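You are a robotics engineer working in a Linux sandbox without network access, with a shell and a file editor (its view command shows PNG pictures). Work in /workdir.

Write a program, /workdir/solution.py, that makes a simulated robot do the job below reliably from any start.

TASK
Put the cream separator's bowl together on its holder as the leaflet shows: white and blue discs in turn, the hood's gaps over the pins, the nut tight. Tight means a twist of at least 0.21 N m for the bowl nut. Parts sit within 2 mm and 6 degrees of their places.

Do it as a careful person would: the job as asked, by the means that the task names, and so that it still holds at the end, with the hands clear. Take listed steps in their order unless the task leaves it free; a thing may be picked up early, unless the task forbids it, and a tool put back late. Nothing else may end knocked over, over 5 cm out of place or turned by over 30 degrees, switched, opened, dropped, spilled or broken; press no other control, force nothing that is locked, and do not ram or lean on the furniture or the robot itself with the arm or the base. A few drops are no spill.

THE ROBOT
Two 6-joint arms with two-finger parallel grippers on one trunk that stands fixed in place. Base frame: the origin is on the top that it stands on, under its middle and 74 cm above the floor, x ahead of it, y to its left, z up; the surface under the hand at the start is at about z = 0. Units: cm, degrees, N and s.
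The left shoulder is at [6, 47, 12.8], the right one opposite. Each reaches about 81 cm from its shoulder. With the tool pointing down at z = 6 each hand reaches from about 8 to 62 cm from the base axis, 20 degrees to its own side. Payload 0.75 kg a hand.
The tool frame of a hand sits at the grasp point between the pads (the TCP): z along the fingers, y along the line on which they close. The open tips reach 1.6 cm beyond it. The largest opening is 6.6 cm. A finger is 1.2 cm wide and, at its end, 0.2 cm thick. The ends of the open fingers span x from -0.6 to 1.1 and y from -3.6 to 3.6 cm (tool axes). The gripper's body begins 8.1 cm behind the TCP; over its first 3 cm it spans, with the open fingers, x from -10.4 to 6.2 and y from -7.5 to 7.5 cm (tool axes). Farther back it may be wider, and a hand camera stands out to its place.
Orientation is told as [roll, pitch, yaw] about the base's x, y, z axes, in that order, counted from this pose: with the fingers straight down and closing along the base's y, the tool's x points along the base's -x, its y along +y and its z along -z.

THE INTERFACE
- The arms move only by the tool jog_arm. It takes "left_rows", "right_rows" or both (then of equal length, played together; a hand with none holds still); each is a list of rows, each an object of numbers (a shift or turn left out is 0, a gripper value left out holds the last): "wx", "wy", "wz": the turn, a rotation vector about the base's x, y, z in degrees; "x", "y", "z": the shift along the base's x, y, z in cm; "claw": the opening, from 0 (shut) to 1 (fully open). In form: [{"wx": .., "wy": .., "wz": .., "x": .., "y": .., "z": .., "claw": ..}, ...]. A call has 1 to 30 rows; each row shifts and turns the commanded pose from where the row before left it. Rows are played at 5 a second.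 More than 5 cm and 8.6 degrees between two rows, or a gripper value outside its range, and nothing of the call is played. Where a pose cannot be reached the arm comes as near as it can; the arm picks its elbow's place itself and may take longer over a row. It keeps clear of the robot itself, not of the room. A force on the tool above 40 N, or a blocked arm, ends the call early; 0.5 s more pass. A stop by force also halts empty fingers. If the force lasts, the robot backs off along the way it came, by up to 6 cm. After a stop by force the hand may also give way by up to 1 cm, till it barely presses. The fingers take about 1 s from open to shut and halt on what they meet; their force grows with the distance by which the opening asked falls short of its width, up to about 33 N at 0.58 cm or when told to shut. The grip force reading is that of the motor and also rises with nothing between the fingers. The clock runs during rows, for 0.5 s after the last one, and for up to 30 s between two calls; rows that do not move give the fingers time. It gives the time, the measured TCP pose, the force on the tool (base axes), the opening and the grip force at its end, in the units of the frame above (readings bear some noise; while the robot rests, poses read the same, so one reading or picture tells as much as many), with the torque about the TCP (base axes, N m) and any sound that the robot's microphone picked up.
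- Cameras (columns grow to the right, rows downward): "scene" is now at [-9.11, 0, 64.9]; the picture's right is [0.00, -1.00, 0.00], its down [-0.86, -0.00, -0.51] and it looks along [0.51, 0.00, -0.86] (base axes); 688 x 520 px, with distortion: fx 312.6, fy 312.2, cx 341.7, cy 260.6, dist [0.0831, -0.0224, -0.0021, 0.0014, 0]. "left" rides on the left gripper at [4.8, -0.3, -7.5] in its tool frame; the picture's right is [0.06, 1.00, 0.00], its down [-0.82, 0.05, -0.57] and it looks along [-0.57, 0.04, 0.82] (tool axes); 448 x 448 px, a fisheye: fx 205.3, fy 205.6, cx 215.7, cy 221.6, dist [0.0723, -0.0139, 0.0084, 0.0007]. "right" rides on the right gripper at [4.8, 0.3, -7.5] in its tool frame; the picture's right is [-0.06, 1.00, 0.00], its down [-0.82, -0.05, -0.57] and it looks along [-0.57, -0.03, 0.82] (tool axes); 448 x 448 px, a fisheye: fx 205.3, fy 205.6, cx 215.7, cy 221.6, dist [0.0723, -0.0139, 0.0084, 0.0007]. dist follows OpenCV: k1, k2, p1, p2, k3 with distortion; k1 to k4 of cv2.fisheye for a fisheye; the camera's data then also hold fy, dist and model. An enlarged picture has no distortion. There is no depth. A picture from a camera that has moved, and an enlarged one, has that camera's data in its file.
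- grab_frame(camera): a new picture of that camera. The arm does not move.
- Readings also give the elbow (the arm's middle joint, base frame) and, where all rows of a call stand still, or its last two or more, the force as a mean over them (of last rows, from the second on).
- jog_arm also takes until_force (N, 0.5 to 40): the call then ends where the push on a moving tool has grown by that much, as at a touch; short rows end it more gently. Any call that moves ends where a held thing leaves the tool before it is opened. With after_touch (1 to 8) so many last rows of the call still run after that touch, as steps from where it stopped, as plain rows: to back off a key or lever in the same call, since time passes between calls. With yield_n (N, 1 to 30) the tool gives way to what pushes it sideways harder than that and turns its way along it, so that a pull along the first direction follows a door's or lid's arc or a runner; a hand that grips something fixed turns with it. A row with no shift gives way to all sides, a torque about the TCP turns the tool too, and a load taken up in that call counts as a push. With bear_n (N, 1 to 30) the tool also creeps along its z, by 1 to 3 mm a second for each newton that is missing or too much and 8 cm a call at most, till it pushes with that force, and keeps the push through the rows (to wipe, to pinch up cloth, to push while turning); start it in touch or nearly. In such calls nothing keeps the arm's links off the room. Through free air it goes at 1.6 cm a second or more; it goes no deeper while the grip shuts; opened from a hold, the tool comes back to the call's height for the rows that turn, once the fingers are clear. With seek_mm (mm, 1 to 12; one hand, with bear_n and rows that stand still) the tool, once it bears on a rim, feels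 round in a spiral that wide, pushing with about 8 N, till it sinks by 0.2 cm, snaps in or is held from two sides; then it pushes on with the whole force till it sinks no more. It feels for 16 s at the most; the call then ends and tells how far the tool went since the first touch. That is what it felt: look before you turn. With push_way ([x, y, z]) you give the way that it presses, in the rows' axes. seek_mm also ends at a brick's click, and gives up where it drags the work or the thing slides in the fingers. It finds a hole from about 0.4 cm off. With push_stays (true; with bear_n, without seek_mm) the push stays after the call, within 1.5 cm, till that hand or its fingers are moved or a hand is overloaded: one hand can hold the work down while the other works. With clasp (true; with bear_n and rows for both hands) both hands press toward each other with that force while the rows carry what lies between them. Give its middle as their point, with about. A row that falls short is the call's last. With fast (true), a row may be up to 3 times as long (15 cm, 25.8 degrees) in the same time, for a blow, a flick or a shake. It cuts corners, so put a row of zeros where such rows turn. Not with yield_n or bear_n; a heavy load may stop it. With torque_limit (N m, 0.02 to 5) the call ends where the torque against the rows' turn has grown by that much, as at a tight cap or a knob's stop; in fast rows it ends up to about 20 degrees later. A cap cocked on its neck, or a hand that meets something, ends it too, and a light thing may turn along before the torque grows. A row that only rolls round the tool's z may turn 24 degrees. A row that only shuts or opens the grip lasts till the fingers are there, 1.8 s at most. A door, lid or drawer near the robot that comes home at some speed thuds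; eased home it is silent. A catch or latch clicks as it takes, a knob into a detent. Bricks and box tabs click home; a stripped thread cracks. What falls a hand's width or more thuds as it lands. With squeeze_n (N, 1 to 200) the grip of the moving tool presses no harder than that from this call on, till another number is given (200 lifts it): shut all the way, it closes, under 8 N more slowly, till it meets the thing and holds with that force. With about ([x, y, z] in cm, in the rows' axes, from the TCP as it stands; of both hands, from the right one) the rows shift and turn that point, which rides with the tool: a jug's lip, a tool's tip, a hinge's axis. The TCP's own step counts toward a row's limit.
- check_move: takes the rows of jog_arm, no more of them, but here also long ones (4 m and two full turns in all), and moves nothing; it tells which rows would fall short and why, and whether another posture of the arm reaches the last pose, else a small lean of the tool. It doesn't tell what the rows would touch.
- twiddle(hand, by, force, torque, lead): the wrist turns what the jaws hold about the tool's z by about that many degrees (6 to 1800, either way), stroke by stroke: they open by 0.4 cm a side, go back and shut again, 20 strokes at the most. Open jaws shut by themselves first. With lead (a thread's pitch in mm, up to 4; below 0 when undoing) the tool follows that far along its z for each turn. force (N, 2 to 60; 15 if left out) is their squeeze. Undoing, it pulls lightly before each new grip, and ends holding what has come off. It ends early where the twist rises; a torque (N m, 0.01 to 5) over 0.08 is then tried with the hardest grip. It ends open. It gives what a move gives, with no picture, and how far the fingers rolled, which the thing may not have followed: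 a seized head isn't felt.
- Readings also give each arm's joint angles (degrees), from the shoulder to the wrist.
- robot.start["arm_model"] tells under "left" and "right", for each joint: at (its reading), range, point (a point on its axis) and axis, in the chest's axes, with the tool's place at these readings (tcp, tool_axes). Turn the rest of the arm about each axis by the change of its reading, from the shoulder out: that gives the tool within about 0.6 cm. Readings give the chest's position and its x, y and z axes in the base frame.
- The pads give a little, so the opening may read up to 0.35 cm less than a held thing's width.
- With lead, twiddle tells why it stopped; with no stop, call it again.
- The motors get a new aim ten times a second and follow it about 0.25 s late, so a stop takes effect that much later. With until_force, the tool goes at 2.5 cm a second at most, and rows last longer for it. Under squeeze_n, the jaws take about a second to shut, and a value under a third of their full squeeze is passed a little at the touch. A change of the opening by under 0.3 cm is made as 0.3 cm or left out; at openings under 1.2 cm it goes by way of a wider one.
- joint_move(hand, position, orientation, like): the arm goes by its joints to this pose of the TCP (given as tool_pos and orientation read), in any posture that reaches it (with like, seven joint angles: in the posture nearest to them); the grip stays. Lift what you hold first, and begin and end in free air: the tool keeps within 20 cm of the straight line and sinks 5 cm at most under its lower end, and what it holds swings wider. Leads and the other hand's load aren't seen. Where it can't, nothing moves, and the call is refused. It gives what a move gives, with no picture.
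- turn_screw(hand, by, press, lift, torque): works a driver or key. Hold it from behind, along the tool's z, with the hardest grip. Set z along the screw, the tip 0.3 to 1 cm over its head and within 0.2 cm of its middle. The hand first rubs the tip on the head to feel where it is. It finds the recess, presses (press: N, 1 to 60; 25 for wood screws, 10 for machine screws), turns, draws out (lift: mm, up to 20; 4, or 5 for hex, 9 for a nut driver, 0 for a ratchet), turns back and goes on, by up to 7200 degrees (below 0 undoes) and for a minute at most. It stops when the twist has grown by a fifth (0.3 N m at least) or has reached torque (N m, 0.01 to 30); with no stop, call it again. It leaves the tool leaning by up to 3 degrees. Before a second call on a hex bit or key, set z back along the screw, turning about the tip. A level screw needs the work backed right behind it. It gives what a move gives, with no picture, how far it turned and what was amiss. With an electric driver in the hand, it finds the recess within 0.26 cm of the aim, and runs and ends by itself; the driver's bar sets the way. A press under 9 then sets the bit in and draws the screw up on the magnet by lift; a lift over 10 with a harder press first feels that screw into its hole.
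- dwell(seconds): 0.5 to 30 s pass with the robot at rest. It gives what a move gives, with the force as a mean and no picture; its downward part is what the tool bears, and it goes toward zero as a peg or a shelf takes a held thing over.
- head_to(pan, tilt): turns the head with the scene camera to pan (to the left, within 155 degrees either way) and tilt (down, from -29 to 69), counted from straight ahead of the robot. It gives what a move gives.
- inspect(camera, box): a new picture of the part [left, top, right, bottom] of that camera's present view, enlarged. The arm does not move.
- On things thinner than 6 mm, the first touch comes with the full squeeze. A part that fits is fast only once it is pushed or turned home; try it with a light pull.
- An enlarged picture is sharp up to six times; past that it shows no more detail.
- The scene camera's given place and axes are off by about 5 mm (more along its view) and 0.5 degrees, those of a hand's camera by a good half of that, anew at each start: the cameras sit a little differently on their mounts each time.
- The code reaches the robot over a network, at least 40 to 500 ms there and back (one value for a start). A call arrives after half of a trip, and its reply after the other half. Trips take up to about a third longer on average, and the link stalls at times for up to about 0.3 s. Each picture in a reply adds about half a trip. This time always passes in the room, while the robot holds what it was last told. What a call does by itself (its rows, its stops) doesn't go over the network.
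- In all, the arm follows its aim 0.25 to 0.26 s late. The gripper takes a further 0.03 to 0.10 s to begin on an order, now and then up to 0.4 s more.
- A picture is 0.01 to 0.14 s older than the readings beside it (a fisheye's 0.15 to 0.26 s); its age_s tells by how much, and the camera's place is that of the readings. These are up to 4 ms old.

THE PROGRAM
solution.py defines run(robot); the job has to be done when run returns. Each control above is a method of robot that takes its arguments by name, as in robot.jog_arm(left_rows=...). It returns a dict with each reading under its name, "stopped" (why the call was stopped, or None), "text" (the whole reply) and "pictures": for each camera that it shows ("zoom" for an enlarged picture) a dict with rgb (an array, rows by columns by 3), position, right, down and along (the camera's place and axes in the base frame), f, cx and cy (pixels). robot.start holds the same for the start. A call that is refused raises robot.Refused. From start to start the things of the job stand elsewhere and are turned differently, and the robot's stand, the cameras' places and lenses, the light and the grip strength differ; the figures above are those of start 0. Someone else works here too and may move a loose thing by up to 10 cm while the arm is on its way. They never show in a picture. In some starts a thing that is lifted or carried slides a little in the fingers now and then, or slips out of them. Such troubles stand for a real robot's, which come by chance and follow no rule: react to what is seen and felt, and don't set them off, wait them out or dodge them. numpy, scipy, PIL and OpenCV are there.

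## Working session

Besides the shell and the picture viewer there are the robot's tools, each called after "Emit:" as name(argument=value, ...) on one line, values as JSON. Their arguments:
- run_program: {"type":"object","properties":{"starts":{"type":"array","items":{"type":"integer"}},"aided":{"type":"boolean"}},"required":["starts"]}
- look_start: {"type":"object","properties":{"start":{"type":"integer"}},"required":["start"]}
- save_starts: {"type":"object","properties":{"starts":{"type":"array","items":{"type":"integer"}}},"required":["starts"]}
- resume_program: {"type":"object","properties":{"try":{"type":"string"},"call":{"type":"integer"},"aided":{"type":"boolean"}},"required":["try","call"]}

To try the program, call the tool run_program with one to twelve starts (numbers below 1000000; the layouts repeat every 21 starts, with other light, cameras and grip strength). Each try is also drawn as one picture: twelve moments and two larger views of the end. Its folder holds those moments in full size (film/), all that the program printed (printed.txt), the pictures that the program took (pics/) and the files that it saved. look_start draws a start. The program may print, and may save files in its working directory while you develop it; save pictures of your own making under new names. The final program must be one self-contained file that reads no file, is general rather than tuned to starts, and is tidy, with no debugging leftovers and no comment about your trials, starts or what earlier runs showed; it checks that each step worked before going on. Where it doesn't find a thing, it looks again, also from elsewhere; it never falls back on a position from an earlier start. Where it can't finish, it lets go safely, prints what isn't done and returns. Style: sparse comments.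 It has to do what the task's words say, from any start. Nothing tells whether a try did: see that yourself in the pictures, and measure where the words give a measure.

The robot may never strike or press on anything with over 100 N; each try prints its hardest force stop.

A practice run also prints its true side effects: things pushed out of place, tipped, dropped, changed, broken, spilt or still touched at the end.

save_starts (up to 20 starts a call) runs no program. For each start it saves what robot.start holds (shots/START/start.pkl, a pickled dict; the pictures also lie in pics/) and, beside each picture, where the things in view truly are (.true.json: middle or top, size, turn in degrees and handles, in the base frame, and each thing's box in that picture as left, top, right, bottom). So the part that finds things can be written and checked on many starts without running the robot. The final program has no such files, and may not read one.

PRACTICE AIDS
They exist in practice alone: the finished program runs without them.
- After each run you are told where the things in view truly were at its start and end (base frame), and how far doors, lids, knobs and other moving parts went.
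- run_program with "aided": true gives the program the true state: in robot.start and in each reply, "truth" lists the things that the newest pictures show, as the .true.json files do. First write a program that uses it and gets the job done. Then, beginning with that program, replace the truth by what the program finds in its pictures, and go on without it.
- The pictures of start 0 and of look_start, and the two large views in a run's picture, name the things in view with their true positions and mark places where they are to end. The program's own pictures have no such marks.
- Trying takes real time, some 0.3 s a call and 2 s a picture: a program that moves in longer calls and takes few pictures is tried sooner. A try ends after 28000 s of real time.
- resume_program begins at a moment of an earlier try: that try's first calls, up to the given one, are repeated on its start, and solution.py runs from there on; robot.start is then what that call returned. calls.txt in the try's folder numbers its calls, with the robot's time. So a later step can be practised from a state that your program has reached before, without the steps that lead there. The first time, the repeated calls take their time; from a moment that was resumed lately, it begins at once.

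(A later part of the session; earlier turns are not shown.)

```bash
cd /workdir && cat src/e_room.py
```

```text
# -------------------------------------------------------------------- room

ORDER = ["base", "ring", "cone"] + ["white disc", "blue disc"] * 4 + ["white disc", "top disc", "hood", "nut"]
# Where each part rests at first (height, tilts to try) and the likeness that leaves no doubt about it.
RESTS = {"base": (0, (0, 11, 22), 0.52), "ring": (1.3, (0,), 0.68), "cone": (0, (0, 11, 22), 0.6),
         "white disc": (2, (0,), 0.8), "blue disc": (2, (0,), 0.6), "top disc": (2, (0,), 0.6),
         "hood": (0, (0, 11), 0.6), "nut": (0, (0,), 0.62)}


def block(T, low, high, radius=0.0, x=0.0, y=0.0):
    """An obstacle: a prism along T's z whose plan is a rectangle grown by a radius."""
    return inv(T @ frame(p=UP * (low + high) / 2)), np.array([x, y, (high - low) / 2]), radius


def rod(a, b, radius, x=0.0):
    return block(frame(swing(UP, unit(b - a)), a), 0, norm(b - a) + radius, radius, x)


def clearance(blocks, poses, balls):
    """How far the balls, carried to each of the poses, stay from the blocks."""
    poses = np.array(poses)
    P = balls[:, :3] @ poses[:, :3, :3].transpose(0, 2, 1) + poses[:, None, :3, 3]
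    least = np.full(P.shape[:2], np.inf)
    for back, half, radius in blocks:
        x, y, z = np.moveaxis(abs(apply(back, P)) - half, 2, 0)
        plan = np.hypot(np.maximum(x, 0), np.maximum(y, 0)) + np.minimum(np.maximum(x, y), 0) - radius
        least = np.minimum(least, np.hypot(np.maximum(plan, 0), np.maximum(z, 0)) + np.minimum(np.maximum(plan, z), 0))
    return least - balls[:, 3]


class Room:
    """What stands on the bench, as far as the cameras have shown it."""

    def __init__(self, robot, arms):
        self.robot, self.arms = robot, arms
        self.holder = self.machine = self.leaflet = None
        self.boards, self.parts, self.stack, self.blanks = [], [], [], []

    def enlarged(self, whole, points):
        uv = whole.project(points)
        box = np.clip(np.r_[uv.min(0), uv.max(0)], 0, whole.rgb.shape[1::-1] * 2)
        if min(box[2:] - box[:2]) < 40:
            return whole
        return View(self.robot.inspect(camera="scene", box=[int(v) for v in box])["pictures"]["zoom"])

    def survey(self, pan=0):
        """Looks over the bench with the head's camera."""
        self.robot.head_to(pan=pan, tilt=54)
        whole = View(self.robot.grab_frame(camera="scene")["pictures"]["scene"])
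        views = [self.enlarged(whole, grid(xs, ys, (0, 8)))
                 for xs in ((-4, 29), (24, 60)) for ys in ((-70, -20), (-24, 24), (20, 70))]
        if self.holder is None:
            self.holder = next((b for b in find(views, HOLDER_KIND) if b.support > 0.5), None)
            if self.holder is None:
                return
            self.holder.T, self.holder.sigma = upright(self.holder.p * (1, 1, 0), yaw_of(self.holder.T)), np.zeros(6)
        self.machine = self.machine or self.find_machine(whole)
        self.leaflet = self.leaflet or self.find_leaflet(whole)
        for kind in KINDS.values():
            self.find_parts(views, kind)
        if len(self.boards) < 2 and not self.stack:
            self.boards = [b for b in map(self.find_board, (1, -1)) if b]

    def missing(self, kind):
        """How many parts of this kind are neither in the bowl nor surely seen."""
        have = self.stack + [arm.held for arm in self.arms if arm.held] + [b for b in self.parts if b.sure]
        return ORDER.count(kind.name) - sum(b.kind is kind for b in have)

    def find_parts(self, views, kind, covers=()):
        """Adds the missing parts of a kind, doubtful ones too, where these views show them best."""
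        count, (level, tilts, sure) = self.missing(kind), RESTS[kind.name]
        if count <= 0:
            return
        known = [b for b in self.parts if b.sure] + self.stack
        found = find(views, kind, level, tilts, count + len(self.blanks), known, [*covers, *self.stack])
        for body in found:
            body.support -= 0.2 * sum(k is kind and norm((p - body.p)[:2]) < 3 for k, p in self.blanks)
            body.sure = body.support > sure
        doubtful = [b for b in self.parts if b.kind is kind and not b.sure]
        best = []
        for body in sorted(found + doubtful, key=lambda b: -b.support):
            if body.support > 0.25 and all(norm((body.p - b.p)[:2]) > 3 for b in known + best):
                best.append(body)
        self.parts = [b for b in self.parts if b not in doubtful] + best[:count]

    def forget(self, part, place):
        self.parts.remove(part)
        self.blanks.append((part.kind, place))

    def find_board(self, side):
        discs = np.array([b.p[:2] for b in self.parts if "disc" in b.kind.name and b.sure
                          and side * (b.p[1] - self.holder.p[1]) > 0])
        if len(discs) < 4:
            return None

        def misses(T):
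            offsets = discs[:, None] - apply(T, pegs(side))[:, :2]
            return offsets[np.arange(len(discs)), norm(offsets, axis=2).argmin(1)]
        poses = [upright((*disc, 2) - rot(UP * yaw) @ peg, yaw)
                 for yaw in rad(np.arange(0, 360, 1.5)) for peg in pegs(side) for disc in discs[:2]]
        T = min(poses, key=lambda T: (np.minimum(norm(misses(T), axis=1), 2) ** 2).sum())
        T[:2, 3] += np.median(misses(T), axis=0)
        return Body(board(side), T, spread(0, 1.5, 0.3, 0)) if np.median(norm(misses(T), axis=1)) < 0.7 else None

    def find_machine(self, whole):
        machine = next((b for b in find([whole], MACHINE_KIND) if b.support > 0.35), None)
        if machine is None:
            return None
        view = self.enlarged(whole, machine.p + grid((-14, 14), (-14, 14), (0, 20)))
        fit(view, [machine], reaches=(8, 6, 4, 3))

        def spouts(T):
            lines = [ends + side * unit(np.cross(ends[1] - ends[0], ends[0] - view.T[:3, 3]))
                     for ends in apply(T, SPOUTS) for side in (0.95, -0.95)]
            X, D, _ = view.outline(Body(Shape([], lines=lines), np.eye(4)), [machine], 2)
            return view.agreement(*view.normals(np.eye(4), X, D), 1).sum() / np.sqrt(len(X) + 30) if len(X) else 0
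        machine.T = max((upright(machine.p * (1, 1, 0), yaw) for yaw in rad(np.arange(0, 360, 2))), key=spouts)
        return machine

    def find_leaflet(self, whole):
        best, steps = (0.5, None), grid([0], [0], [0], span(14, 0.5), span(28, 0.5), [0])
        for yaw in rad(np.arange(-130, -49, 4)):
            leaflet = Body(LEAFLET, upright(self.holder.p + (25, 0, 0), yaw), spread(0, 3, 1, 0.1))
            scores = scan(whole, *edge_points(whole, [leaflet], [], 100), leaflet.p, steps, 1.5)
            if scores.max() > best[0]:
                leaflet.T = nudged(leaflet.T, steps[scores.argmax()])
                best = scores.max(), leaflet
        if best[1]:
            fit(whole, [best[1]])
        return best[1]

    def blocks(self, without=None):
        """The obstacles; those known only from afar are grown by their doubt."""
        mast = frame(p=(-1, 0, 0))
        out = [block(mast, -9, -0.5, 200), block(mast, 0, 70, 4.5), block(mast, 0, 2, 7)]
        for arm in self.arms:
            foot = frame(p=arm.shoulder * (1, 1, 0))
            out += [block(foot, 0, 1.5, 10.5), block(foot, 0, 6, 7), block(foot, 0, 16, 5)]
        if self.holder:
            out.append(block(self.holder.T, 0, 1, 0, 5.2, 3.6))
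        if self.machine:
            T = self.machine.T
            out += [block(T, 0, 3, 9.2), block(T, 0, 12, 7), block(T, 11, 20, 8.4), block(T, 23.5, 35, 12.5)]
            out += [rod(a, b, 2.2) for a, b in apply(T, SPOUTS)]
        if self.leaflet:
            T = self.leaflet.T
            out += [block(T @ frame(rot([-0.497, 0, 0])), 0, 31, 1.2, 21), block(T @ frame(p=(0, 11, 0)), 0, 2, 0, 21, 9)]
        for side, body in ((np.sign(b.p[1] - self.holder.p[1]), b) for b in self.boards):
            out.append(block(body.T, 0, 0.9, 0, 13.8, 9))
            out += [block(frame(p=p), -2, 2.5, 1.1) for p in apply(body.T, pegs(side))
                    if without is None or norm((p - without.p)[:2]) > 1.5]
        for body in self.parts + self.stack:
            if body is not without:
                profile = body.kind.profile
                out += [block(body.T, z0, z1, max(r0, r1)) for (r0, z0), (r1, z1) in zip(profile, profile[1:])]
        return out

    def route(self, arm, B):
        """The best way for the hand and its load to a pose, over and around the obstacles."""
        A, balls, blocks = arm.T, arm.balls(), self.blocks()

        def via(T, height, back):
            inward = (arm.shoulder - T[:3, 3]) * (1, 1, 0)
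            rise = max(0, height - (apply(T, balls[:, :3])[:, 2] - balls[:, 3]).min())
            return frame(T[:3, :3], T[:3, 3] + UP * rise + unit(inward) * np.clip(norm(inward) - 22, 0, back))
        ways = [arm.arc(A, B)] if norm((A - B)[:3, 3]) < 6 else []
        for height, out, into in grid((8.5, 14.5, 21), (0, 7, 18), (0, 7, 18)):
            A1, B1 = via(A, height, out), via(B, height, into)
            ways.append(arm.line(A, A1, 2.5) + arm.arc(A1, B1) + arm.line(B1, B, 2.5))
        ends = clearance(blocks, [A, B], balls).min(0)
        wanted, least = np.minimum(ends, 3), np.minimum(ends - 0.6, 0.3)
        best = np.inf, None
        for way in ways:
            room = clearance(blocks, way, balls)
            steps = norm(np.diff([T[:3, 3] for T in [A, *way]], axis=0), axis=1) + 0.3
            cost = 0.1 * len(way) + steps @ (np.maximum(wanted - room, 0) ** 2).max(1)
            cost += max(0, max(map(arm.stretch, way)) - max(58, arm.stretch(A), arm.stretch(B))) * 10
            if (room > least).all() and cost < best[0]:
                best = cost, way
        if best[1] is None:
            raise Trouble(f"no free way for the {arm.side} arm")
        return best[1]
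```

```bash
cd /workdir && cat src/f_job.py
```

```text
# --------------------------------------------------------------------- job

class Grip:
    """How a part is held and set down.

    The pads meet it at a height on its axis, depth behind the tips, and show its width.
    Its foot is lined up at each of the stops, and let go at end over its seat.
    """

    def __init__(self, height, depth, lean, opening, force, width, stops, end, shut=0.0):
        self.height, self.depth, self.lean, self.opening, self.shut = height, depth, lean, opening, shut
        self.force, self.width, self.stops, self.end = force, width, stops, end

    def pose(self, T, yaw, lean):
        R = swing(UP, T[:3, 2]) @ heading(yaw, lean)
        return frame(R, apply(T, UP * self.height) - R @ (min(lean / 60, 0.24), 0, TIP - self.depth))


SPINDLE_TOP = 12.0
BY_RIM = Grip(0.12, 0.5, 20, 6.6, 12, 5.9, [12.4], 0.6)
GRIPS = {"base": Grip(5, 0.1, 15, 3.5, 25, 1.3, [3.2], -0.4),
         "ring": Grip(0.2, 0.25, 0, 4.4, 8, 5.3, [12.8, 4.7], 0.35, shut=6.0),
         "cone": Grip(3.6, 0.1, 20, 4.5, 15, 2.0, [12.4], 0.0),
         "white disc": BY_RIM, "blue disc": BY_RIM,
         "top disc": Grip(2.5, 0.1, 20, 5, 15, 2.77, [12.4], 0.3),
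         "hood": Grip(6.15, 0.1, 20, 5.5, 25, 3.62, [12.4, 5.8], -0.5),
         "nut": Grip(0.45, 0.1, 0, 4.8, 20, 2.97, [12.5], -0.5)}
# The height of each part's foot in the bowl; the nut's before and after it is turned.
SEATS = [1.4, 3.2, 3.5] + [3.6 + 0.34 * k for k in range(9)] + [6.7, 3.6, 11.65]
NUT_HOME = 10.8
KEYED = ("base", "hood")


class Job:
    def __init__(self, robot):
        self.arms = [Arm(robot, side) for side in ("left", "right")]
        self.room = Room(robot, self.arms)

    # Getting about.

    @staticmethod
    def home(arm, bearing=None):
        bearing = rad(20) * np.sign(arm.shoulder[1]) if bearing is None else bearing
        return frame(heading(bearing), (*(arm.shoulder[:2] + 24 * np.array([np.cos(bearing), np.sin(bearing)])), 24))

    def withdraw(self, arm):
        """Parks an arm before anything is known of the room: straight back first, then aside."""
        back = self.home(arm, arm.bearing(arm.T[:3, 3]))
        arm.follow(arm.arc(arm.T, back) + arm.arc(back, self.home(arm)))

    def park(self, arm):
        if arm.distance(self.home(arm)) > 5:
            arm.offset = arm.usual_offset
            arm.follow(self.room.route(arm, self.home(arm)))

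    def travel(self, arm, T, opening=None):
        if arm is not self.arm:
            self.park(self.arm)
        self.arm, arm.offset = arm, arm.usual_offset
        arm.follow(self.room.route(arm, T), opening=opening)
        if arm.distance(T) > 4:
            raise Trouble(f"the {arm.side} arm fell short of its aim")

    def rise(self, arm):
        """Lifts the hand and its load straight up till they are clear of what they stood in."""
        balls, T = arm.balls(), arm.T
        low = (apply(T, balls[:, :3])[:, 2] - balls[:, 3]).min()
        clear = SPINDLE_TOP + 0.8 if norm((T[:3, 3] - self.room.holder.p)[:2]) < 8 else min(low + 4, 11)
        if clear > low + 0.3:
            arm.move(raised(T, clear - low))

    # Looking.

    def calibrate(self, arm):
        """Learns how far the arm's readings are off, from a look at the holder and the boards."""
        room = self.room
        for lean, height in ((20, 14), (12, 17), (28, 16)):
            self.travel(arm, frame(heading(arm.bearing(room.holder.p), lean), room.holder.p + UP * height))
            view, cover = arm.picture(), [arm.cover()]
            marks = [Body(HOLDER, room.holder.T, spread(0, 1, 0, 0))] + [b.copy() for b in room.boards]
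            turns = grid(*[span(rad(8), rad(0.6))] * 2, span(rad(6), rad(2)), [0], [0], [0])
            shift_camera(view, marks, marks + cover, turns, 1.5)
            fit(view, marks, spread(3, 3, 2, 2), cover, (8, 6, 5, 4))
            shift_camera(view, marks, marks + cover, shifts(1, 0.1, 0.4))
            fit(view, marks, spread(1.5, 1.5, 1, 1), cover)
            if all(b.support > 0.6 for b in marks if b.seen > 30) and marks[0].seen > 30:
                arm.seen_at(view.T @ view.hand)
                arm.usual_offset = arm.offset
                room.holder.T, room.boards = marks[0].T, marks[1:]
                return
        raise Trouble(f"the {arm.side} hand's camera does not make out the holder")

    def follow_part(self, view, part, others, reach):
        """Fits a loose part that lies within reach of where it is thought to be; gives its likeness."""
        if reach > 1:
            shift_body(view, part, others, shifts(reach, reach / 16, 1.2), 2.0)
        shift_body(view, part, others, shifts(min(reach, 0.8), 0.06, 0.4, 0.2))
        fit(view, [part], None, others)
        return likeness(view, part, others)

    def look_closer(self, arm, view, part, others, turn):
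        """Fits a part in an enlarged picture, trying turns of up to so many degrees either way."""
        view = arm.enlarged(view, apply(view.place(part), part.kind.bulk))
        fit(view, [part], None, others, (6, 4))
        if part.kind.period:
            turn_body(view, part, others, span(min(rad(turn), part.kind.period / 2), rad(1)))
        fit(view, [part], None, others, (4, 3, 2, 2))
        return view

    def sight(self, arm, part, reach):
        """Looks at a loose part from the hand."""
        view, others = arm.picture(), [arm.cover(), *(b for b in self.room.parts + self.room.stack if b is not part)]
        others = [b for b in others if b.held or norm((b.p - part.p)[:2]) < 12]
        part.sigma, before = spread(2, 3, 0.6, 0.5), part.p.copy()
        if self.follow_part(view, part, others, reach) < 0.4:
            self.room.forget(part, before)
            raise Trouble(f"the {part.kind.name} is not where it was seen")
        if reach > 1 and part.kind.period:
            self.look_closer(arm, view, part, others, 90)
        if reach > 1 and part.kind.shape is RING:
            rest = Body(RING_REST, upright(part.p - 1.3 * UP))
            turn_body(view, rest, others, rad(np.arange(0, 180, 2)))
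            part.T = frame(swing(UP, part.T[:3, 2]) @ rest.T[:3, :3], part.p)

    def check_hold(self, arm, view, others, turn=0):
        """Finds how the held part sits in the fingers now."""
        held, grip = arm.held, GRIPS[arm.held.kind.name]
        if abs(arm.opening - grip.width) > 0.45:
            raise Trouble(f"the {held.kind.name} has left the fingers")
        others, slid = [arm.cover(), *others], held.copy()
        score = self.follow_part(view, held, others, 0.4)
        if score < 0.55:
            tool, T = view.T @ view.hand, view.place(slid)
            moves = grid(span(rad(16), rad(2)), span(1, 0.1), span(1, 0.1))
            turns, lever = moves[:, :1] * tool[:3, 1], T[:3, 3] - apply(tool, UP * TIP)
            steps = np.c_[turns, Rotation.from_rotvec(turns).apply(lever) - lever + moves[:, 1:] @ tool[:3, ::2].T]
            shift_body(view, slid, others, steps)
            better = self.follow_part(view, slid, others, 0.2)
            if better > score:
                held.T, score = slid.T, better
        if score < 0.3:
            raise Trouble(f"the {held.kind.name} does not show in the fingers")
        if turn and held.kind.period:
            self.look_closer(arm, view, held, others, turn)

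    def watch(self, arm, part=None, turn=0):
        """Looks at the bowl, corrects the arm's pose by it, and fits what is held or was just put on."""
        arm.offset = arm.usual_offset
        view, marks = arm.picture(), [b.copy() for b in (self.room.holder, *self.room.stack)]
        cover = [b for b in (arm.cover(), arm.held, part) if b]
        shift_camera(view, marks, marks + cover, shifts(0.8, 0.05, 0.3, 0.15), 0.7)
        fit(view, marks, spread(0.2, 0.2, 0.12, 0.08), cover, (3, 2, 2, 1.5))
        if sum(b.seen * (b.support - 0.4) for b in marks) <= 0:
            raise Trouble("the bowl does not look as it should")
        arm.seen_at(view.T @ view.hand)
        if arm.held:
            self.check_hold(arm, view, marks, turn)
        if part:
            part.likeness = self.follow_part(view, part, marks + cover, 0.4)
            if turn:
                self.look_closer(arm, view, part, marks + cover, turn)

    def locate(self, kind):
        """A loose part of this kind; looks again, and from elsewhere, till one is surely seen."""
        room = self.room
        sweep = [(arm, bearing, radius) for radius in (26, 44) for bearing in (-25, 20, 65) for arm in self.arms]
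        for place in (0, 25, -25, *sweep, None):
            parts = [b for b in room.parts if b.kind is kind and (b.sure or place is None)]
            if parts:
                return min(parts, key=lambda b: norm(b.p - self.arm.shoulder) + 2 * norm(b.p - room.holder.p)
                           + 99 * ((b.p - room.holder.p)[1] * self.arm.shoulder[1] < 0))
            if isinstance(place, int):
                self.park(self.arm)
                room.survey(place)
            elif place:
                arm, bearing = place[0], rad(place[1]) * -np.sign(place[0].shoulder[1])
                p = arm.shoulder[:2] + place[2] * np.array([np.cos(bearing), np.sin(bearing)])
                T = frame(heading(bearing, -10), (*p, 19))
                if abs(p[1]) < 62 and clearance(room.blocks(), [T], arm.balls()).min() > 3:
                    self.travel(arm, T, FULL_OPENING)
                    room.find_parts([arm.picture()], kind, [arm.cover()])
        raise Trouble(f"no {kind.name} is to be seen")

    # Taking a part.

    def goal(self, kind, in_hand, z, yaw):
        """The tool's pose that has a part upright over the holder, with the hand turned about to yaw."""
        seat = upright((*self.room.holder.p[:2], z), yaw_of((self.room.stack or [self.room.holder])[0].T))
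        turn = wrap(yaw - yaw_of((seat @ inv(in_hand))[:3, :3] @ DOWN))
        return seat @ upright((0, 0, 0), np.pi * round(turn / np.pi) if kind.name in KEYED else turn) @ inv(in_hand)

    @staticmethod
    def over(part, G, less=0.0):
        """The pose on the part's axis from which the open fingers come down to G."""
        grip = GRIPS[part.kind.name]
        height = max(part.kind.height + 1.5, 3.5, 5.6 - part.p[2]) - grip.height + grip.depth
        return frame(G[:3, :3], G[:3, 3] + part.T[:3, 2] * (height - less))

    def choose_grip(self, part):
        """The arm, yaw and lean that take a part with room to spare and can set it down, too."""
        grip, kind = GRIPS[part.kind.name], part.kind
        yaws = rad(np.arange(0, 360, 10))
        if kind.shape in (NUT, RING):
            yaws = yaw_of(part.T) + rad(np.arange(90, 450, 60 if kind.shape is NUT else 180))
        options = []
        for arm, yaw, lean in itertools.product(self.arms, yaws, range(grip.lean - 10, 41 - 20 * (kind.shape is RING), 10)):
            G = grip.pose(part.T, yaw, lean)
            poses = G, self.over(part, G, 1.5), self.over(part, G)
            cost = max(map(arm.strain, poses)) + ((lean - grip.lean) / 8) ** 2 + 0.3 * (arm is not self.arm)
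            if cost < 500:
                cost += arm.strain(self.goal(kind, inv(G) @ part.T, grip.stops[0] + 1, arm.bearing(self.room.holder.p)))
                options.append((cost - (arm.distance(poses[2]) < 3), poses, (arm, yaw, lean)))
        if options:
            room = clearance(self.room.blocks(part), [T for o in options for T in o[1]], hand_balls(grip.opening))
            lack = np.maximum(np.minimum(hand_balls(0)[:, 3], 2) - room, 0).reshape(len(options), -1).max(1)
            costs = np.array([o[0] for o in options]) + 6 * lack ** 2 + 500 * (room.reshape(len(options), -1).min(1) < -1)
            if costs.min() < 500:
                return options[costs.argmin()][2]
        raise Trouble(f"the {kind.name} lies out of reach")

    def pick(self, part):
        kind, grip = part.kind, GRIPS[part.kind.name]
        for look in range(5):
            arm, yaw, lean = self.choose_grip(part)
            ready = self.over(part, grip.pose(part.T, yaw, lean))
            if look and arm.distance(ready) < 2:
                break
            self.travel(arm, ready, grip.opening)
            self.sight(arm, part, 2.5)
        else:
            raise Trouble(f"the hand does not come to rest over the {kind.name}")
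        arm.settle(self.over(part, grip.pose(part.T, yaw, lean), 0.5), 0.12)
        arm.move(grip.pose(part.T, yaw, lean))
        self.sight(arm, part, 0.8)
        arm.settle(grip.pose(part.T, yaw, lean), 0.1, 3)
        arm.claw(grip.shut, grip.force)
        if abs(arm.opening - grip.width) > 0.45:
            raise Trouble(f"the fingers missed the {kind.name}")
        self.room.parts.remove(part)
        arm.held = Body(kind.shape, inv(arm.T) @ part.T, np.r_[rad([3, 5, 3]), 0.25, 0.2, 0.25], kind, True)
        arm.held.origin = part.T
        arm.move(raised(arm.T, 4))
        self.check_hold(arm, arm.picture(), [], 30)

    # Putting it on.

    def aim(self, arm, z, turn=0.0):
        T = self.goal(arm.held.kind, arm.held.T, z, yaw_of(arm.T[:3, :3] @ DOWN))
        return upright(self.room.holder.p, turn) @ upright(-self.room.holder.p) @ T

    def align(self, arm, z, within):
        for look in range(5):
            self.watch(arm, turn=12 if look == 0 else 0)
            T = self.aim(arm, z)
            if arm.distance(T) < 1.5 * within:
                return
            arm.settle(T, within)
        if arm.distance(T) > 0.4:
            raise Trouble(f"the {arm.held.kind.name} does not come over the bowl's middle")

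    def lower(self, arm, z, turn=0.0):
        """Lowers the held part toward a height; gives the height that its foot is then seen at."""
        T = self.aim(arm, z, turn)
        arm.move(T, np.clip(arm.distance(T) / 5, 0.4, 1.5), free=False)
        self.watch(arm)
        return (arm.T @ arm.held.T)[2, 3]

    def put_on(self, arm):
        room, kind = self.room, arm.held.kind
        grip, seat = GRIPS[kind.name], SEATS[len(room.stack)]
        self.travel(arm, self.goal(kind, arm.held.T, grip.stops[0] + 1, arm.bearing(room.holder.p)))
        for stop in grip.stops:
            if stop < grip.stops[0] and self.lower(arm, stop) > stop + 0.8:
                raise Trouble(f"the {kind.name} sticks on the way down")
            self.align(arm, stop, 0.2 if kind.shape is RING and stop > SPINDLE_TOP else 0.07)
        for turn in (0, 4, -4):
            if self.lower(arm, seat + grip.end, rad(turn)) < seat + max(grip.end, 0) + 0.4:
                break
            arm.move(self.aim(arm, grip.stops[-1]), free=False)
            self.align(arm, grip.stops[-1], 0.07)
        else:
            raise Trouble(f"the {kind.name} does not go down to its seat")
        part = Body(kind.shape, upright((*room.holder.p[:2], seat), yaw_of(arm.T @ arm.held.T)), kind=kind)
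        self.let_go(arm)
        self.check_seat(arm, part)

    def let_go(self, arm):
        opening, arm.held = GRIPS[arm.held.kind.name].opening, None
        arm.relax()
        arm.claw(opening)
        self.rise(arm)

    def check_seat(self, arm, part):
        """Takes a part into the bowl if it is seen in its seat, or else counts it as loose again."""
        seat, part.sigma = part.p.copy(), spread(2, 3, 0.15, 0.3)
        self.watch(arm, part, 0 if "disc" in part.kind.name else 10)
        if part.likeness < 0.35:
            raise Trouble(f"the {part.kind.name} does not show in the bowl")
        if part.p[2] > seat[2] + 0.6 or norm((part.p - seat)[:2]) > 0.5 or tilt_of(part.T) > 7:
            part.sure = True
            self.room.parts.append(part)
            raise Trouble(f"the {part.kind.name} does not sit right")
        part.T, part.sigma = upright(seat, yaw_of(part.T)), spread(0.2, 0.5, 0.03, 0.02)
        self.room.stack.append(part)

    def recover(self):
        """Gets the hand clear after a step that went wrong."""
        arm = self.arm
        arm.relax()
        if arm.held:
            try:
                self.check_hold(arm, arm.picture(), [])
            except Trouble:
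                return self.let_go(arm)
        elif arm.reply[arm.side + "_finger_force"] > 3 or arm.opening < 3:
            arm.claw(min(arm.opening + 2.5, FULL_OPENING))
        self.rise(arm)

    def attempt(self, step, *arguments):
        for tries_left in range(5, -1, -1):
            try:
                return step(*arguments)
            except Trouble as trouble:
                if not tries_left:
                    raise
                print(f"Trying again: {trouble}")
                self.recover()

    def add(self, kind):
        if not self.arm.held:
            self.pick(self.locate(kind))
        self.put_on(self.arm)

    # The nut.

    def take_nut(self, arm, nut, force):
        """Brings the open fingers square to the nut's flats, and shuts them."""
        grip = GRIPS["nut"]
        for look in range(4):
            nut.sigma = spread(0.5, 4, 0.2, 0.2)
            self.watch(arm, nut, 30 if look == 0 else 0)
            if nut.likeness < 0.35:
                raise Trouble("the nut does not show on the spindle")
            yaw = yaw_of(arm.T[:3, :3] @ DOWN)
            G = grip.pose(upright(nut.p), yaw + wrap(yaw_of(nut.T) + np.pi / 2 - yaw, np.pi / 3), 0)
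            if arm.distance(G) < 0.13:
                break
            if arm.T[2, 3] > G[2, 3] + 1.5:
                arm.settle(raised(G, 1.4), 0.15)
            arm.settle(G, 0.07, 3)
        arm.relax()
        arm.claw(0, force)
        if abs(arm.opening - grip.width) > 0.3:
            raise Trouble("the fingers missed the nut's flats")

    def tighten(self, nut):
        """Runs the nut down stroke by stroke, and pulls it tight with a margin over the wrist's friction."""
        grip, frictions, snug = GRIPS["nut"], [0.1], False
        arm = min(self.arms, key=lambda arm: arm.stretch(grip.pose(nut.T, 0, 0)))
        yaw = arm.bearing(nut.p) + rad(120)
        yaw += wrap(yaw_of(nut.T) + np.pi / 2 - yaw, np.pi / 3)
        self.travel(arm, self.over(nut, grip.pose(nut.T, yaw, 0)), grip.opening)
        for _ in range(16):
            self.take_nut(arm, nut, 200 if snug else 15)
            start, tight = deg(arm.twist(arm.T)), False
            if snug:
                for _ in range(20):
                    arm.roll(3, 1)
                    tight = arm.reply[arm.side + "_wrist_torque"][2] > np.median(frictions) + 0.45
                    if tight or arm.opening > grip.width + 0.2:
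                        break
                snug = arm.opening > grip.width + 0.2
            else:
                snug = not arm.roll(start + 160, 12, torque_limit=0.1)
                frictions += [] if snug else [abs(arm.reply[arm.side + "_wrist_torque"][2])]
            end = deg(arm.twist(arm.T))
            arm.relax()
            arm.claw(grip.opening)
            nut.T = upright((*self.room.holder.p[:2], max(NUT_HOME, nut.p[2] - 0.15 * (start - end) / 360)),
                            yaw_of(nut.T) - rad(start - end))
            if tight:
                break
            arm.roll(-60 * np.floor(((30 if snug else 150) - end) / 60))
        else:
            raise Trouble("the nut does not come tight")
        self.rise(arm)
        self.watch(arm, nut, 10)
        if nut.likeness < 0.35 or nut.p[2] > NUT_HOME + 0.3:
            raise Trouble("the nut is tight but not down on the hood")

    def assemble(self):
        for arm in self.arms:
            self.withdraw(arm)
        for pan in (0, 25, -25):
            if not (self.room.holder and self.room.machine and self.room.leaflet and len(self.room.boards) == 2):
                self.room.survey(pan)
        if self.room.holder is None:
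            raise Trouble("the holder is not to be seen")
        for arm in self.arms[::-1]:
            self.attempt(self.calibrate, arm)
        for name in ORDER:
            self.attempt(self.add, KINDS[name])
        self.attempt(self.tighten, self.room.stack.pop())
        self.park(self.arm)


def run(robot):
    job = Job(robot)
    try:
        job.assemble()
    except Trouble as trouble:
        print(f"Not done: {trouble}")
        job.recover()
```

```bash
cd /workdir && cat devlog.py mk.sh lv.py dev.py t17.py; python3 lay.py; ls runs | tail -30
```

```text
# ---- development only
import pickle,time,sys,os,traceback
cv2.setNumThreads(1)
LOG=[]; TXT=[]
np.set_printoptions(precision=2,suppress=True,linewidth=170)
def log(tag,**k): LOG.append(dict(tag=tag,**k))
def say(*a): TXT.append(f'{SPY.n} {SPY.t:.0f}s '+' '.join(map(str,a)))
_print=print
def print(*a): say('PRINT',*a); _print(SPY.n,*a)
def pack(r):
    return dict(r,pictures={k:dict(p,rgb=cv2.imencode('.png',p['rgb'])[1]) for k,p in (r.get('pictures') or {}).items()})
def unpack(r):
    return dict(r,pictures={k:dict(p,rgb=cv2.imdecode(p['rgb'],1)) for k,p in r['pictures'].items()})
class Spy:
    def __init__(s,robot,replay=None):
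        s.robot=robot; s.start=robot.start; s.Refused=robot.Refused; s.old=[]
        if replay:
            L=pickle.load(open(f'/workdir/runs/{replay[0]}/log.pkl','rb')); s.start=unpack(L[0]['r']); s.old=[l for l in L if l['tag']=='call' and l['n']<=replay[1]]
        s.truth=s.start.get('truth'); s.n=0; s.t=0; log('start',r=pack(s.start))
    def __getattr__(s,name):
        f=getattr(s.robot,name)
        def g(**k):
            if s.n<len(s.old):
                assert s.old[s.n]['name']==name,(s.n,name); r=unpack(s.old[s.n]['r'])
            else: r=f(**k)
            s.n+=1; s.t=r.get('t',s.t)
            if r.get('pictures'):
                s.truth=r.get('truth')
                for p in r['pictures'].values(): p['n']=s.n
            if name=='jog_arm':
                extra=[l for l in r['text'].split('\n') if not any(l.startswith(w) for w in ('t:','left_','right_','chest','head pan','left joints','right joints'))]
                if extra: say('TEXT',extra)
            log('call',name=name,k=k,r=pack(r),n=s.n); return r
        return g
_vinit=View.__init__
def vinit(s,p): _vinit(s,p); s.n=p.get('n',0)
View.__init__=vinit
def label(b): return b.kind.name if b.kind else 'holder' if b.shape is HOLDER else 'leaflet' if b.shape is LEAFLET else 'board' if len(b.shape.solids)==6 else '?'
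_fit=fit
def fit(view,bodies,*a,**k):
    r=_fit(view,bodies,*a,**k)
    log('fit',n=view.n,cam=view.T.copy(),hand=view.hand,bodies=[(label(b),b.T.copy(),b.held,b.support,b.seen) for b in bodies]); return r
TN={'base':('bowl base',5.3),'cone':('distributor cone',2.85),'hood':('bowl hood',3.6),'nut':('bowl nut',.65),'ring':('sealing ring',.2),'white disc':('white disc',1),'blue disc':('blue disc',1),'top disc':('red top disc',1.7)}
def tell(b,T):
    name,h=TN[b.kind.name]; c=apply(T,UP*h); txt=f'{b.kind.name} s{b.support:.2f} L{getattr(b,"L",0):.2f} {T[:3,3]} y{deg(yaw_of(T)):.0f} t{tilt_of(T):.1f}'
    ts=[t for t in SPY.truth or [] if t['name']==name]
    if ts:
        t=min(ts,key=lambda t:norm(c-t['centre'])); txt+=f" true {t['centre']} err {c-t['centre']} y{t['yaw']:.0f} t{t['tilt']}"
    return txt
_like=likeness
def likeness(v,b,o=()):
    b.L=_like(v,b,o); return b.L
def around(cls,name,after):
    f=getattr(cls,name)
    def g(s,*a,**k):
        r=None
        try: r=f(s,*a,**k); return r
        finally:
            try: after(s,r,*a,**k)
            except Exception as e: say('logerr',name,repr(e))
    setattr(cls,name,g)
def _watch(s,r,arm,part=None,turn=0):
    f=[l for l in LOG[-40:] if l['tag']=='fit' and l['bodies'][0][0]=='holder'][-1]; seen=sum(b[4] for b in f['bodies']); g=gap(arm.T,arm.forward(arm.q+arm.usual_offset)[0])
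    say(f'watch#{f["n"]} seen {seen} sup {sum(b[4]*b[3] for b in f["bodies"])/max(seen,1):.2f} jump {deg(norm(g[:3])):.1f} {g[3:]}',*(['| held',tell(arm.held,arm.T@arm.held.T)] if arm.held else []),*(['|',tell(part,part.T)] if part else []))
around(Job,'watch',_watch)
around(Job,'sight',lambda s,r,arm,part,reach: say('sight',reach,tell(part,part.T)))
around(Job,'choose_grip',lambda s,r,part: say('grip',part.kind.name,r and f'{r[0].side} twist {deg(wrap(r[1]-r[0].bearing(part.p))):.0f} lean {r[2]}'))
around(Job,'pick',lambda s,r,part: say('picked',s.arm.opening,s.arm.held and (tell(s.arm.held,s.arm.T@s.arm.held.T),s.arm.held.p)))
around(Job,'calibrate',lambda s,r,arm: say('calibrated',arm.side,arm.usual_offset,[(b[0],round(b[3],2),int(b[4])) for b in [l for l in LOG if l['tag']=='fit'][-1]['bodies']],round(deg(yaw_of(s.room.holder.T)),1)))
around(Job,'lower',lambda s,r,arm,z,turn=0: say(f'lowered to {z:.2f}:',r and round(r,2),arm.reply[arm.side+'_wrist_force']))
around(Room,'survey',lambda s,r,pan=0: say('survey',pan,s.holder.p,[(b.kind.name,round(b.support,2),b.p) for b in s.parts if 'disc' not in b.kind.name or not b.sure],len(s.parts)))
around(Arm,'claw',lambda s,r,o,f=None: say('claw',o,s.opening,s.reply[s.side+'_finger_force']))
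around(Arm,'roll',lambda s,r,a,*b,**k: say(f'roll {a:.0f} twist {deg(s.twist(s.T)):.0f}',s.opening,s.reply[s.side+'_wrist_force'],s.reply[s.side+'_wrist_torque']))
_run=run
def run(robot):
    global SPY
    SPY=Spy(robot,globals().get('REPLAY')); t0=time.process_time()
    try: _run(SPY)
    except Exception: print(traceback.format_exc()[-700:])
    finally:
        pickle.dump(LOG,open('log.pkl','wb')); open('log.txt','w').write('\n'.join(TXT)+'\n'); _print(f'end: {SPY.n} calls {SPY.t:.0f}s cpu {time.process_time()-t0:.0f}')
#!/bin/sh
cd /workdir
if [ "$1" = final ]; then cat src/[a-z]_*.py > solution.py; else cat src/[a-z]_*.py devlog.py > solution.py; fi
if [ -n "$2" ]; then echo "REPLAY=('$1',$2)" >> solution.py; fi
python3 -m py_compile solution.py && wc -l solution.py
from dev import *
import os
def unpack(r): return dict(r,pictures={k:dict(p,rgb=cv2.imdecode(p['rgb'],1)) for k,p in r['pictures'].items()})
class Run:
    def __init__(s,run):
        s.L=pickle.load(open(f'runs/{run}/log.pkl','rb')); s.calls={l['n']:l for l in s.L if l['tag']=='call'}
        s.fits={}
        for l in s.L:
            if l['tag']=='fit': s.fits.setdefault(l['n'],[]).append(l)
    def reply(s,n):
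        while s.calls[n]['name']!='jog_arm': n-=1
        return s.calls[n]['r']
    def pic(s,n):
        while not s.calls[n]['r']['pictures']: n-=1
        return n
    def get(s,n):
        n=s.pic(n); r=unpack(s.calls[n]['r']); v=View(list(r['pictures'].values())[0]); v.n=n; v.truth=r.get('truth'); B={}; side=s.calls[n]['k']['camera']
        for f in s.fits.get(n,[]):
            v.T=f['cam'].copy(); v.hand=f['hand']
            for i,(name,T,held,*_) in enumerate(f['bodies']):
                k=KINDS.get(name); sh=k.shape if k else HOLDER if name=='holder' else board(1 if i==1 else -1) if name=='board' else None
                if sh: B[name,i,len(f['bodies'])]=Body(sh,T.copy(),kind=k,held=held)
        cov=[Body(fingers(s.reply(n)[side+'_opening'])[0],np.eye(4),held=True)] if side!='scene' else []
        return v,list(B.values()),cov
def out(ims,cols):
    if os.path.exists('pics/a.png'): os.remove('pics/a.png')
    mont(ims,'pics/a.png',cols)
def show(run,ns,cols=3,z=1.2):
    R=Run(run); ims=[]
    for n in ns:
        v,B,c=R.get(abs(n)); im=draw(v,B if n>0 else [],c,z=z*448/v.rgb.shape[1]); cv2.putText(im,f'{v.n}',(3,14),0,.5,(0,255,255)); ims.append(im)
    out(ims,cols)
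if __name__=='__main__':
    show(sys.argv[1],[int(a) for a in sys.argv[4:]],int(sys.argv[2]),float(sys.argv[3]))
import glob,pickle,json,sys
for _f in sorted(glob.glob('/workdir/src/[a-f]_*.py')): exec(compile(open(_f).read(),_f,'exec'))
from mont import mont
np.set_printoptions(precision=2,suppress=True,linewidth=170)
def draw(v,bodies,cover=(),z=2,gamma=.8,crop=None):
    im=cv2.resize((255*(v.rgb[...,::-1]/255.)**gamma).astype(np.uint8),None,fx=z,fy=z,interpolation=cv2.INTER_CUBIC)
    al=[]
    for b in bodies:
        X,D,E=v.outline(b,[*bodies,*cover])
        if not len(X): continue
        uv=v.project(apply(v.place(b),X)); al.append(uv)
        for u in uv: cv2.circle(im,tuple(np.round(((u+.5)*z-.5)*8).astype(int)),6,(255,0,255) if b.held else (0,255,0),-1,cv2.LINE_AA,3)
    if crop is not None:
        c=(v.project(np.array(crop[0],float))*z).astype(int); h=crop[1]
        im=cv2.getRectSubPix(im,(2*h,2*h),(float(c[0]),float(c[1])))
    return im
def ori(o): return Rotation.from_euler('xyz',o,degrees=True).as_matrix()@np.diag([-1.,1,-1])
def shapefit(make,p0,obs,sig,reaches=(5,4,3,3,2,2,2),free=None):
    """obs: list of (view, fn(shape)->(bodies, index of body, camera sigma, cover))"""
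    p=np.array(p0,float)
    for reach in reaches:
        A=np.diag(1/np.array(sig)**2); B=-A@(p-p0)
        for v,bodies,idx,cam,cover in obs:
            for i in idx: bodies[i].shape=make(p)
            fit(v,bodies,cam,cover,(reach,reach))
            for i in idx:
                b=bodies[i]; T=v.place(b); eye=apply(inv(T),v.T[:3,3])
                X,D,E=v.outline(b,[*bodies,*cover])
                if len(X)<5: continue
                uv,n=v.normals(T,X,D); off,st=v.crossings(uv,n,reach)
                w=np.minimum(st,1.5)**.7*(st>.12)/(1+(off/(.4*reach))**2)**2; k=np.arange(len(X)),w.argmax(1); off,w=off[k],w[k]
                J=[]
                for j in range(len(p)):
                    s=make(p+1e-3*np.eye(len(p))[j]); s.solids=[]
                    X1,_,E1=s.edges(eye,v.f[0]); d=norm(X[:,None]-X1[None],axis=2)+9*(E[:,None]!=E1[None]); X1=X1[d.argmin(1)]
                    J.append(np.where(d.min(1)<.01,((v.project(apply(T,X1))-uv)*n).sum(1)*1e3,0))
                J=np.array(J).T
                if free is not None:
                    W=apply(T,X); g=np.stack([((v.project(W+e)-uv)*n).sum(1) for e in np.eye(3)*1e-3],1)*1e3
                    K=np.c_[np.cross(W-T[:3,3],g),g][:,free]; J=J-K@np.linalg.lstsq(K*np.sqrt(w)[:,None],J*np.sqrt(w)[:,None],rcond=1e-6)[0]
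                A+=J.T@(J*w[:,None]); B+=J.T@(w*off)
        p=p+np.linalg.solve(A,B)
    return p,np.sqrt(np.diag(inv(A)))
from sc import *
import time,lay
rooms=pickle.load(open('rooms.pkl','rb'))
class Fake:
    def __init__(s,n): s.start=pickle.load(open(f'runs/011_start{n}/log.pkl','rb'))[0]['r']
def put(arm,T):
    b=arm.bearing(T[:3,3]); 
    for X in arm.arc(arm.T,T): arm.q=arm.inverse(X,arm.q)
for n in [int(a) for a in sys.argv[1:]] or STARTS:
    J=Job(Fake(n)); R=J.room; d=rooms[n]
    R.holder=Body(HOLDER,d['holder']); R.machine=Body(MACHINE,d['machine']); R.leaflet=Body(LEAFLET,d['leaflet']); R.boards=[Body(board(s),T) for s,T in zip((1,-1),d['boards'])]
    for k,T,sure in d['parts']:
        b=Body(KINDS[k].shape,T,kind=KINDS[k]); b.sure=True; R.parts.append(b)
        if k=='ring': b.T=upright(b.p,rad([t for t in lay.truth(n) if t['name']=='sealing ring'][0]['yaw']))
    for a in J.arms: put(a,J.home(a))
    print('start',n,R.holder.p); t0=time.time()
    for k,name in enumerate(ORDER):
        kind=KINDS[name]; part=J.locate(kind); g=GRIPS[name]
        try:
            arm,yaw,lean=J.choose_grip(part); G=g.pose(part.T,yaw,lean); O=J.over(part,G)
            if arm is not J.arm: R.route(J.arm,J.home(J.arm)); put(J.arm,J.home(J.arm)); J.arm=arm
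            arm.opening=g.opening
            w1=R.route(arm,O); c1=clearance(R.blocks(),w1,arm.balls()).min(); cg=clearance(R.blocks(part),[G,O],hand_balls(g.opening))[:,6:].min()
            put(arm,G); q=arm.q.copy(); R.parts.remove(part); arm.held=Body(kind.shape,inv(G)@part.T,kind=kind,held=True); put(arm,raised(G,4))
            P=J.goal(kind,arm.held.T,g.stops[0]+1,arm.bearing(R.holder.p)); w2=R.route(arm,P); c2=clearance(R.blocks(),w2,arm.balls()).min()
            put(arm,P); arm.held=None; R.stack.append(Body(kind.shape,upright((*R.holder.p[:2],SEATS[k])),kind=kind))
            if 'disc' not in name or min(c1,c2,cg)<.5 or lean!=20: print(f'  {name:10s} {part.p[:2]} {arm.side:5s} twist {deg(arm.twist(G)):.0f} lean {lean} str {arm.stretch(O):.1f} clear {cg:.1f} | place twist {deg(arm.twist(P)):.0f} str {arm.stretch(P):.1f} | ways {len(w1)} {c1:.1f} {len(w2)} {c2:.1f} {max(map(arm.stretch,w2)):.1f}')
        except Trouble as e: print('  ',name,e); break
    print('  %.0fs'%(time.time()-t0))
{'name': 'bowl base', 'centre': [3.8, 29.4, 5.3], 'size': [8.2, 7.6, 10.6], 'yaw': 47.0, 'tilt': 0, 'foot_top_z': [0.0, 10.6]}
 0 | base 4,29 y47 t0 | cone 43,37 y-19 t0 | ring 28,-48 y-79 t0 | hood 52,-38 y53 t0 | nut 39,-49 y87 t0  10 ['drying board']
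 1 | base 31,38 y-97 t0 | cone 34,-8 y27 t0 | ring 23,-57 y-117 t0 | hood 38,-56 y73 t0 | nut 46,-44 y-29 t0  10 ['drying board']
 2 | base 14,30 y121 t12 | cone 13,8 y-16 t0 | ring 28,-52 y-88 t0 | hood 41,-25 y-166 t0 | nut 43,-43 y74 t0  10 ['drying board', 'ring rest']
 3 | base 24,54 y-178 t0 | cone 41,41 y152 t12 | ring 20,-39 y-118 t0 | hood 38,-28 y-79 t11 | nut 47,-36 y-22 t0  10 ['bowl rest', 'drying board']
 4 | base 43,30 y-148 t0 | cone 46,13 y-52 t0 | ring 28,-50 y-72 t0 | hood 44,-17 y-111 t0 | nut 42,-43 y-1 t0  10 ['drying board']
 5 | base 43,46 y-8 t0 | cone 3,29 y1 t0 | ring 28,-52 y-88 t0 | hood 46,-54 y134 t0 | nut 49,-22 y-67 t0  10 ['drying board', 'ring rest']
 6 | base 38,37 y47 t0 | cone 37,14 y-114 t0 | ring 24,-54 y-96 t0 | hood 44,-32 y161 t0 | nut 3,-19 y35 t0  10 ['drying board', 'ring rest']
 7 | base 22,47 y-24 t11 | cone 43,28 y-30 t0 | ring 28,-48 y-95 t0 | hood 50,-41 y-100 t0 | nut 48,-12 y-93 t0  10 ['ring rest']
 8 | base 41,39 y14 t0 | cone 12,24 y-148 t0 | ring 22,-50 y-85 t0 | hood 36,-6 y84 t0 | nut 40,-49 y-30 t0  10 ['drying board']
 9 | base 26,44 y-5 t0 | cone 44,14 y-88 t0 | ring 31,-55 y-60 t0 | hood 33,-12 y7 t0 | nut 11,-60 y-28 t0  10 ['drying board', 'leaflet', 'ring rest']
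10 | base 17,56 y-113 t0 | cone 37,44 y-144 t12 | ring 39,-38 y-111 t0 | hood 46,-18 y-61 t0 | nut 15,-33 y153 t0  10 ['bowl rest', 'drying board']
11 | base 12,35 y-112 t22 | cone 35,32 y-25 t0 | ring 19,-56 y-105 t0 | hood 32,-60 y-77 t0 | nut 40,-54 y175 t0  10 ['drying board', 'ring rest']
12 | base 42,43 y-143 t0 | cone 37,-4 y23 t0 | ring 27,-53 y-101 t0 | hood 42,-57 y73 t0 | nut 42,-13 y57 t0  10 ['drying board']
13 | base 41,37 y-124 t0 | cone 37,15 y-137 t0 | ring 27,-57 y-115 t0 | hood 40,-59 y-24 t0 | nut 45,-31 y-1 t0  10 ['drying board']
14 | base 39,44 y162 t0 | cone 43,26 y-11 t0 | ring 22,-48 y-96 t0 | hood 47,-37 y-142 t0 | nut 37,-47 y94 t0  10 ['drying board']
15 | base 26,59 y32 t0 | cone 52,30 y74 t0 | ring 13,-32 y-100 t0 | hood 44,-34 y26 t0 | nut 16,-20 y69 t0  10 ['bowl rest']
16 | base 31,36 y-116 t0 | cone 38,10 y-82 t0 | ring 19,-56 y-68 t0 | hood 32,-48 y-94 t14 | nut 44,-36 y-89 t0  10 ['drying board', 'ring rest']
17 | base 30,49 y35 t0 | cone 44,35 y-160 t19 | ring 25,-48 y-115 t0 | hood 50,-32 y33 t0 | nut 37,-42 y68 t0  10 ['drying board', 'ring rest']
18 | base 46,40 y-175 t0 | cone 9,23 y37 t0 | ring 29,-52 y-94 t0 | hood 51,-25 y-137 t0 | nut 35,-62 y-40 t0  10 ['drying board', 'ring rest']
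19 | base 21,43 y-71 t0 | cone 38,-7 y76 t0 | ring 24,-52 y-94 t0 | hood 44,-36 y176 t0 | nut 35,-48 y-45 t0  10 ['ring rest']
003_start0
004_start0
005_start0
006_start4
007_start0
007_start4
008_start0
008_start4
009_start0
009_start4
010_start0
011_start10
011_start11
011_start15
011_start16
011_start17
011_start18
011_start2
011_start3
011_start5
011_start6
011_start7
011_start9
012_start0
013_start0
014_start0
014_start11
014_start3
014_start9
015_start3
```

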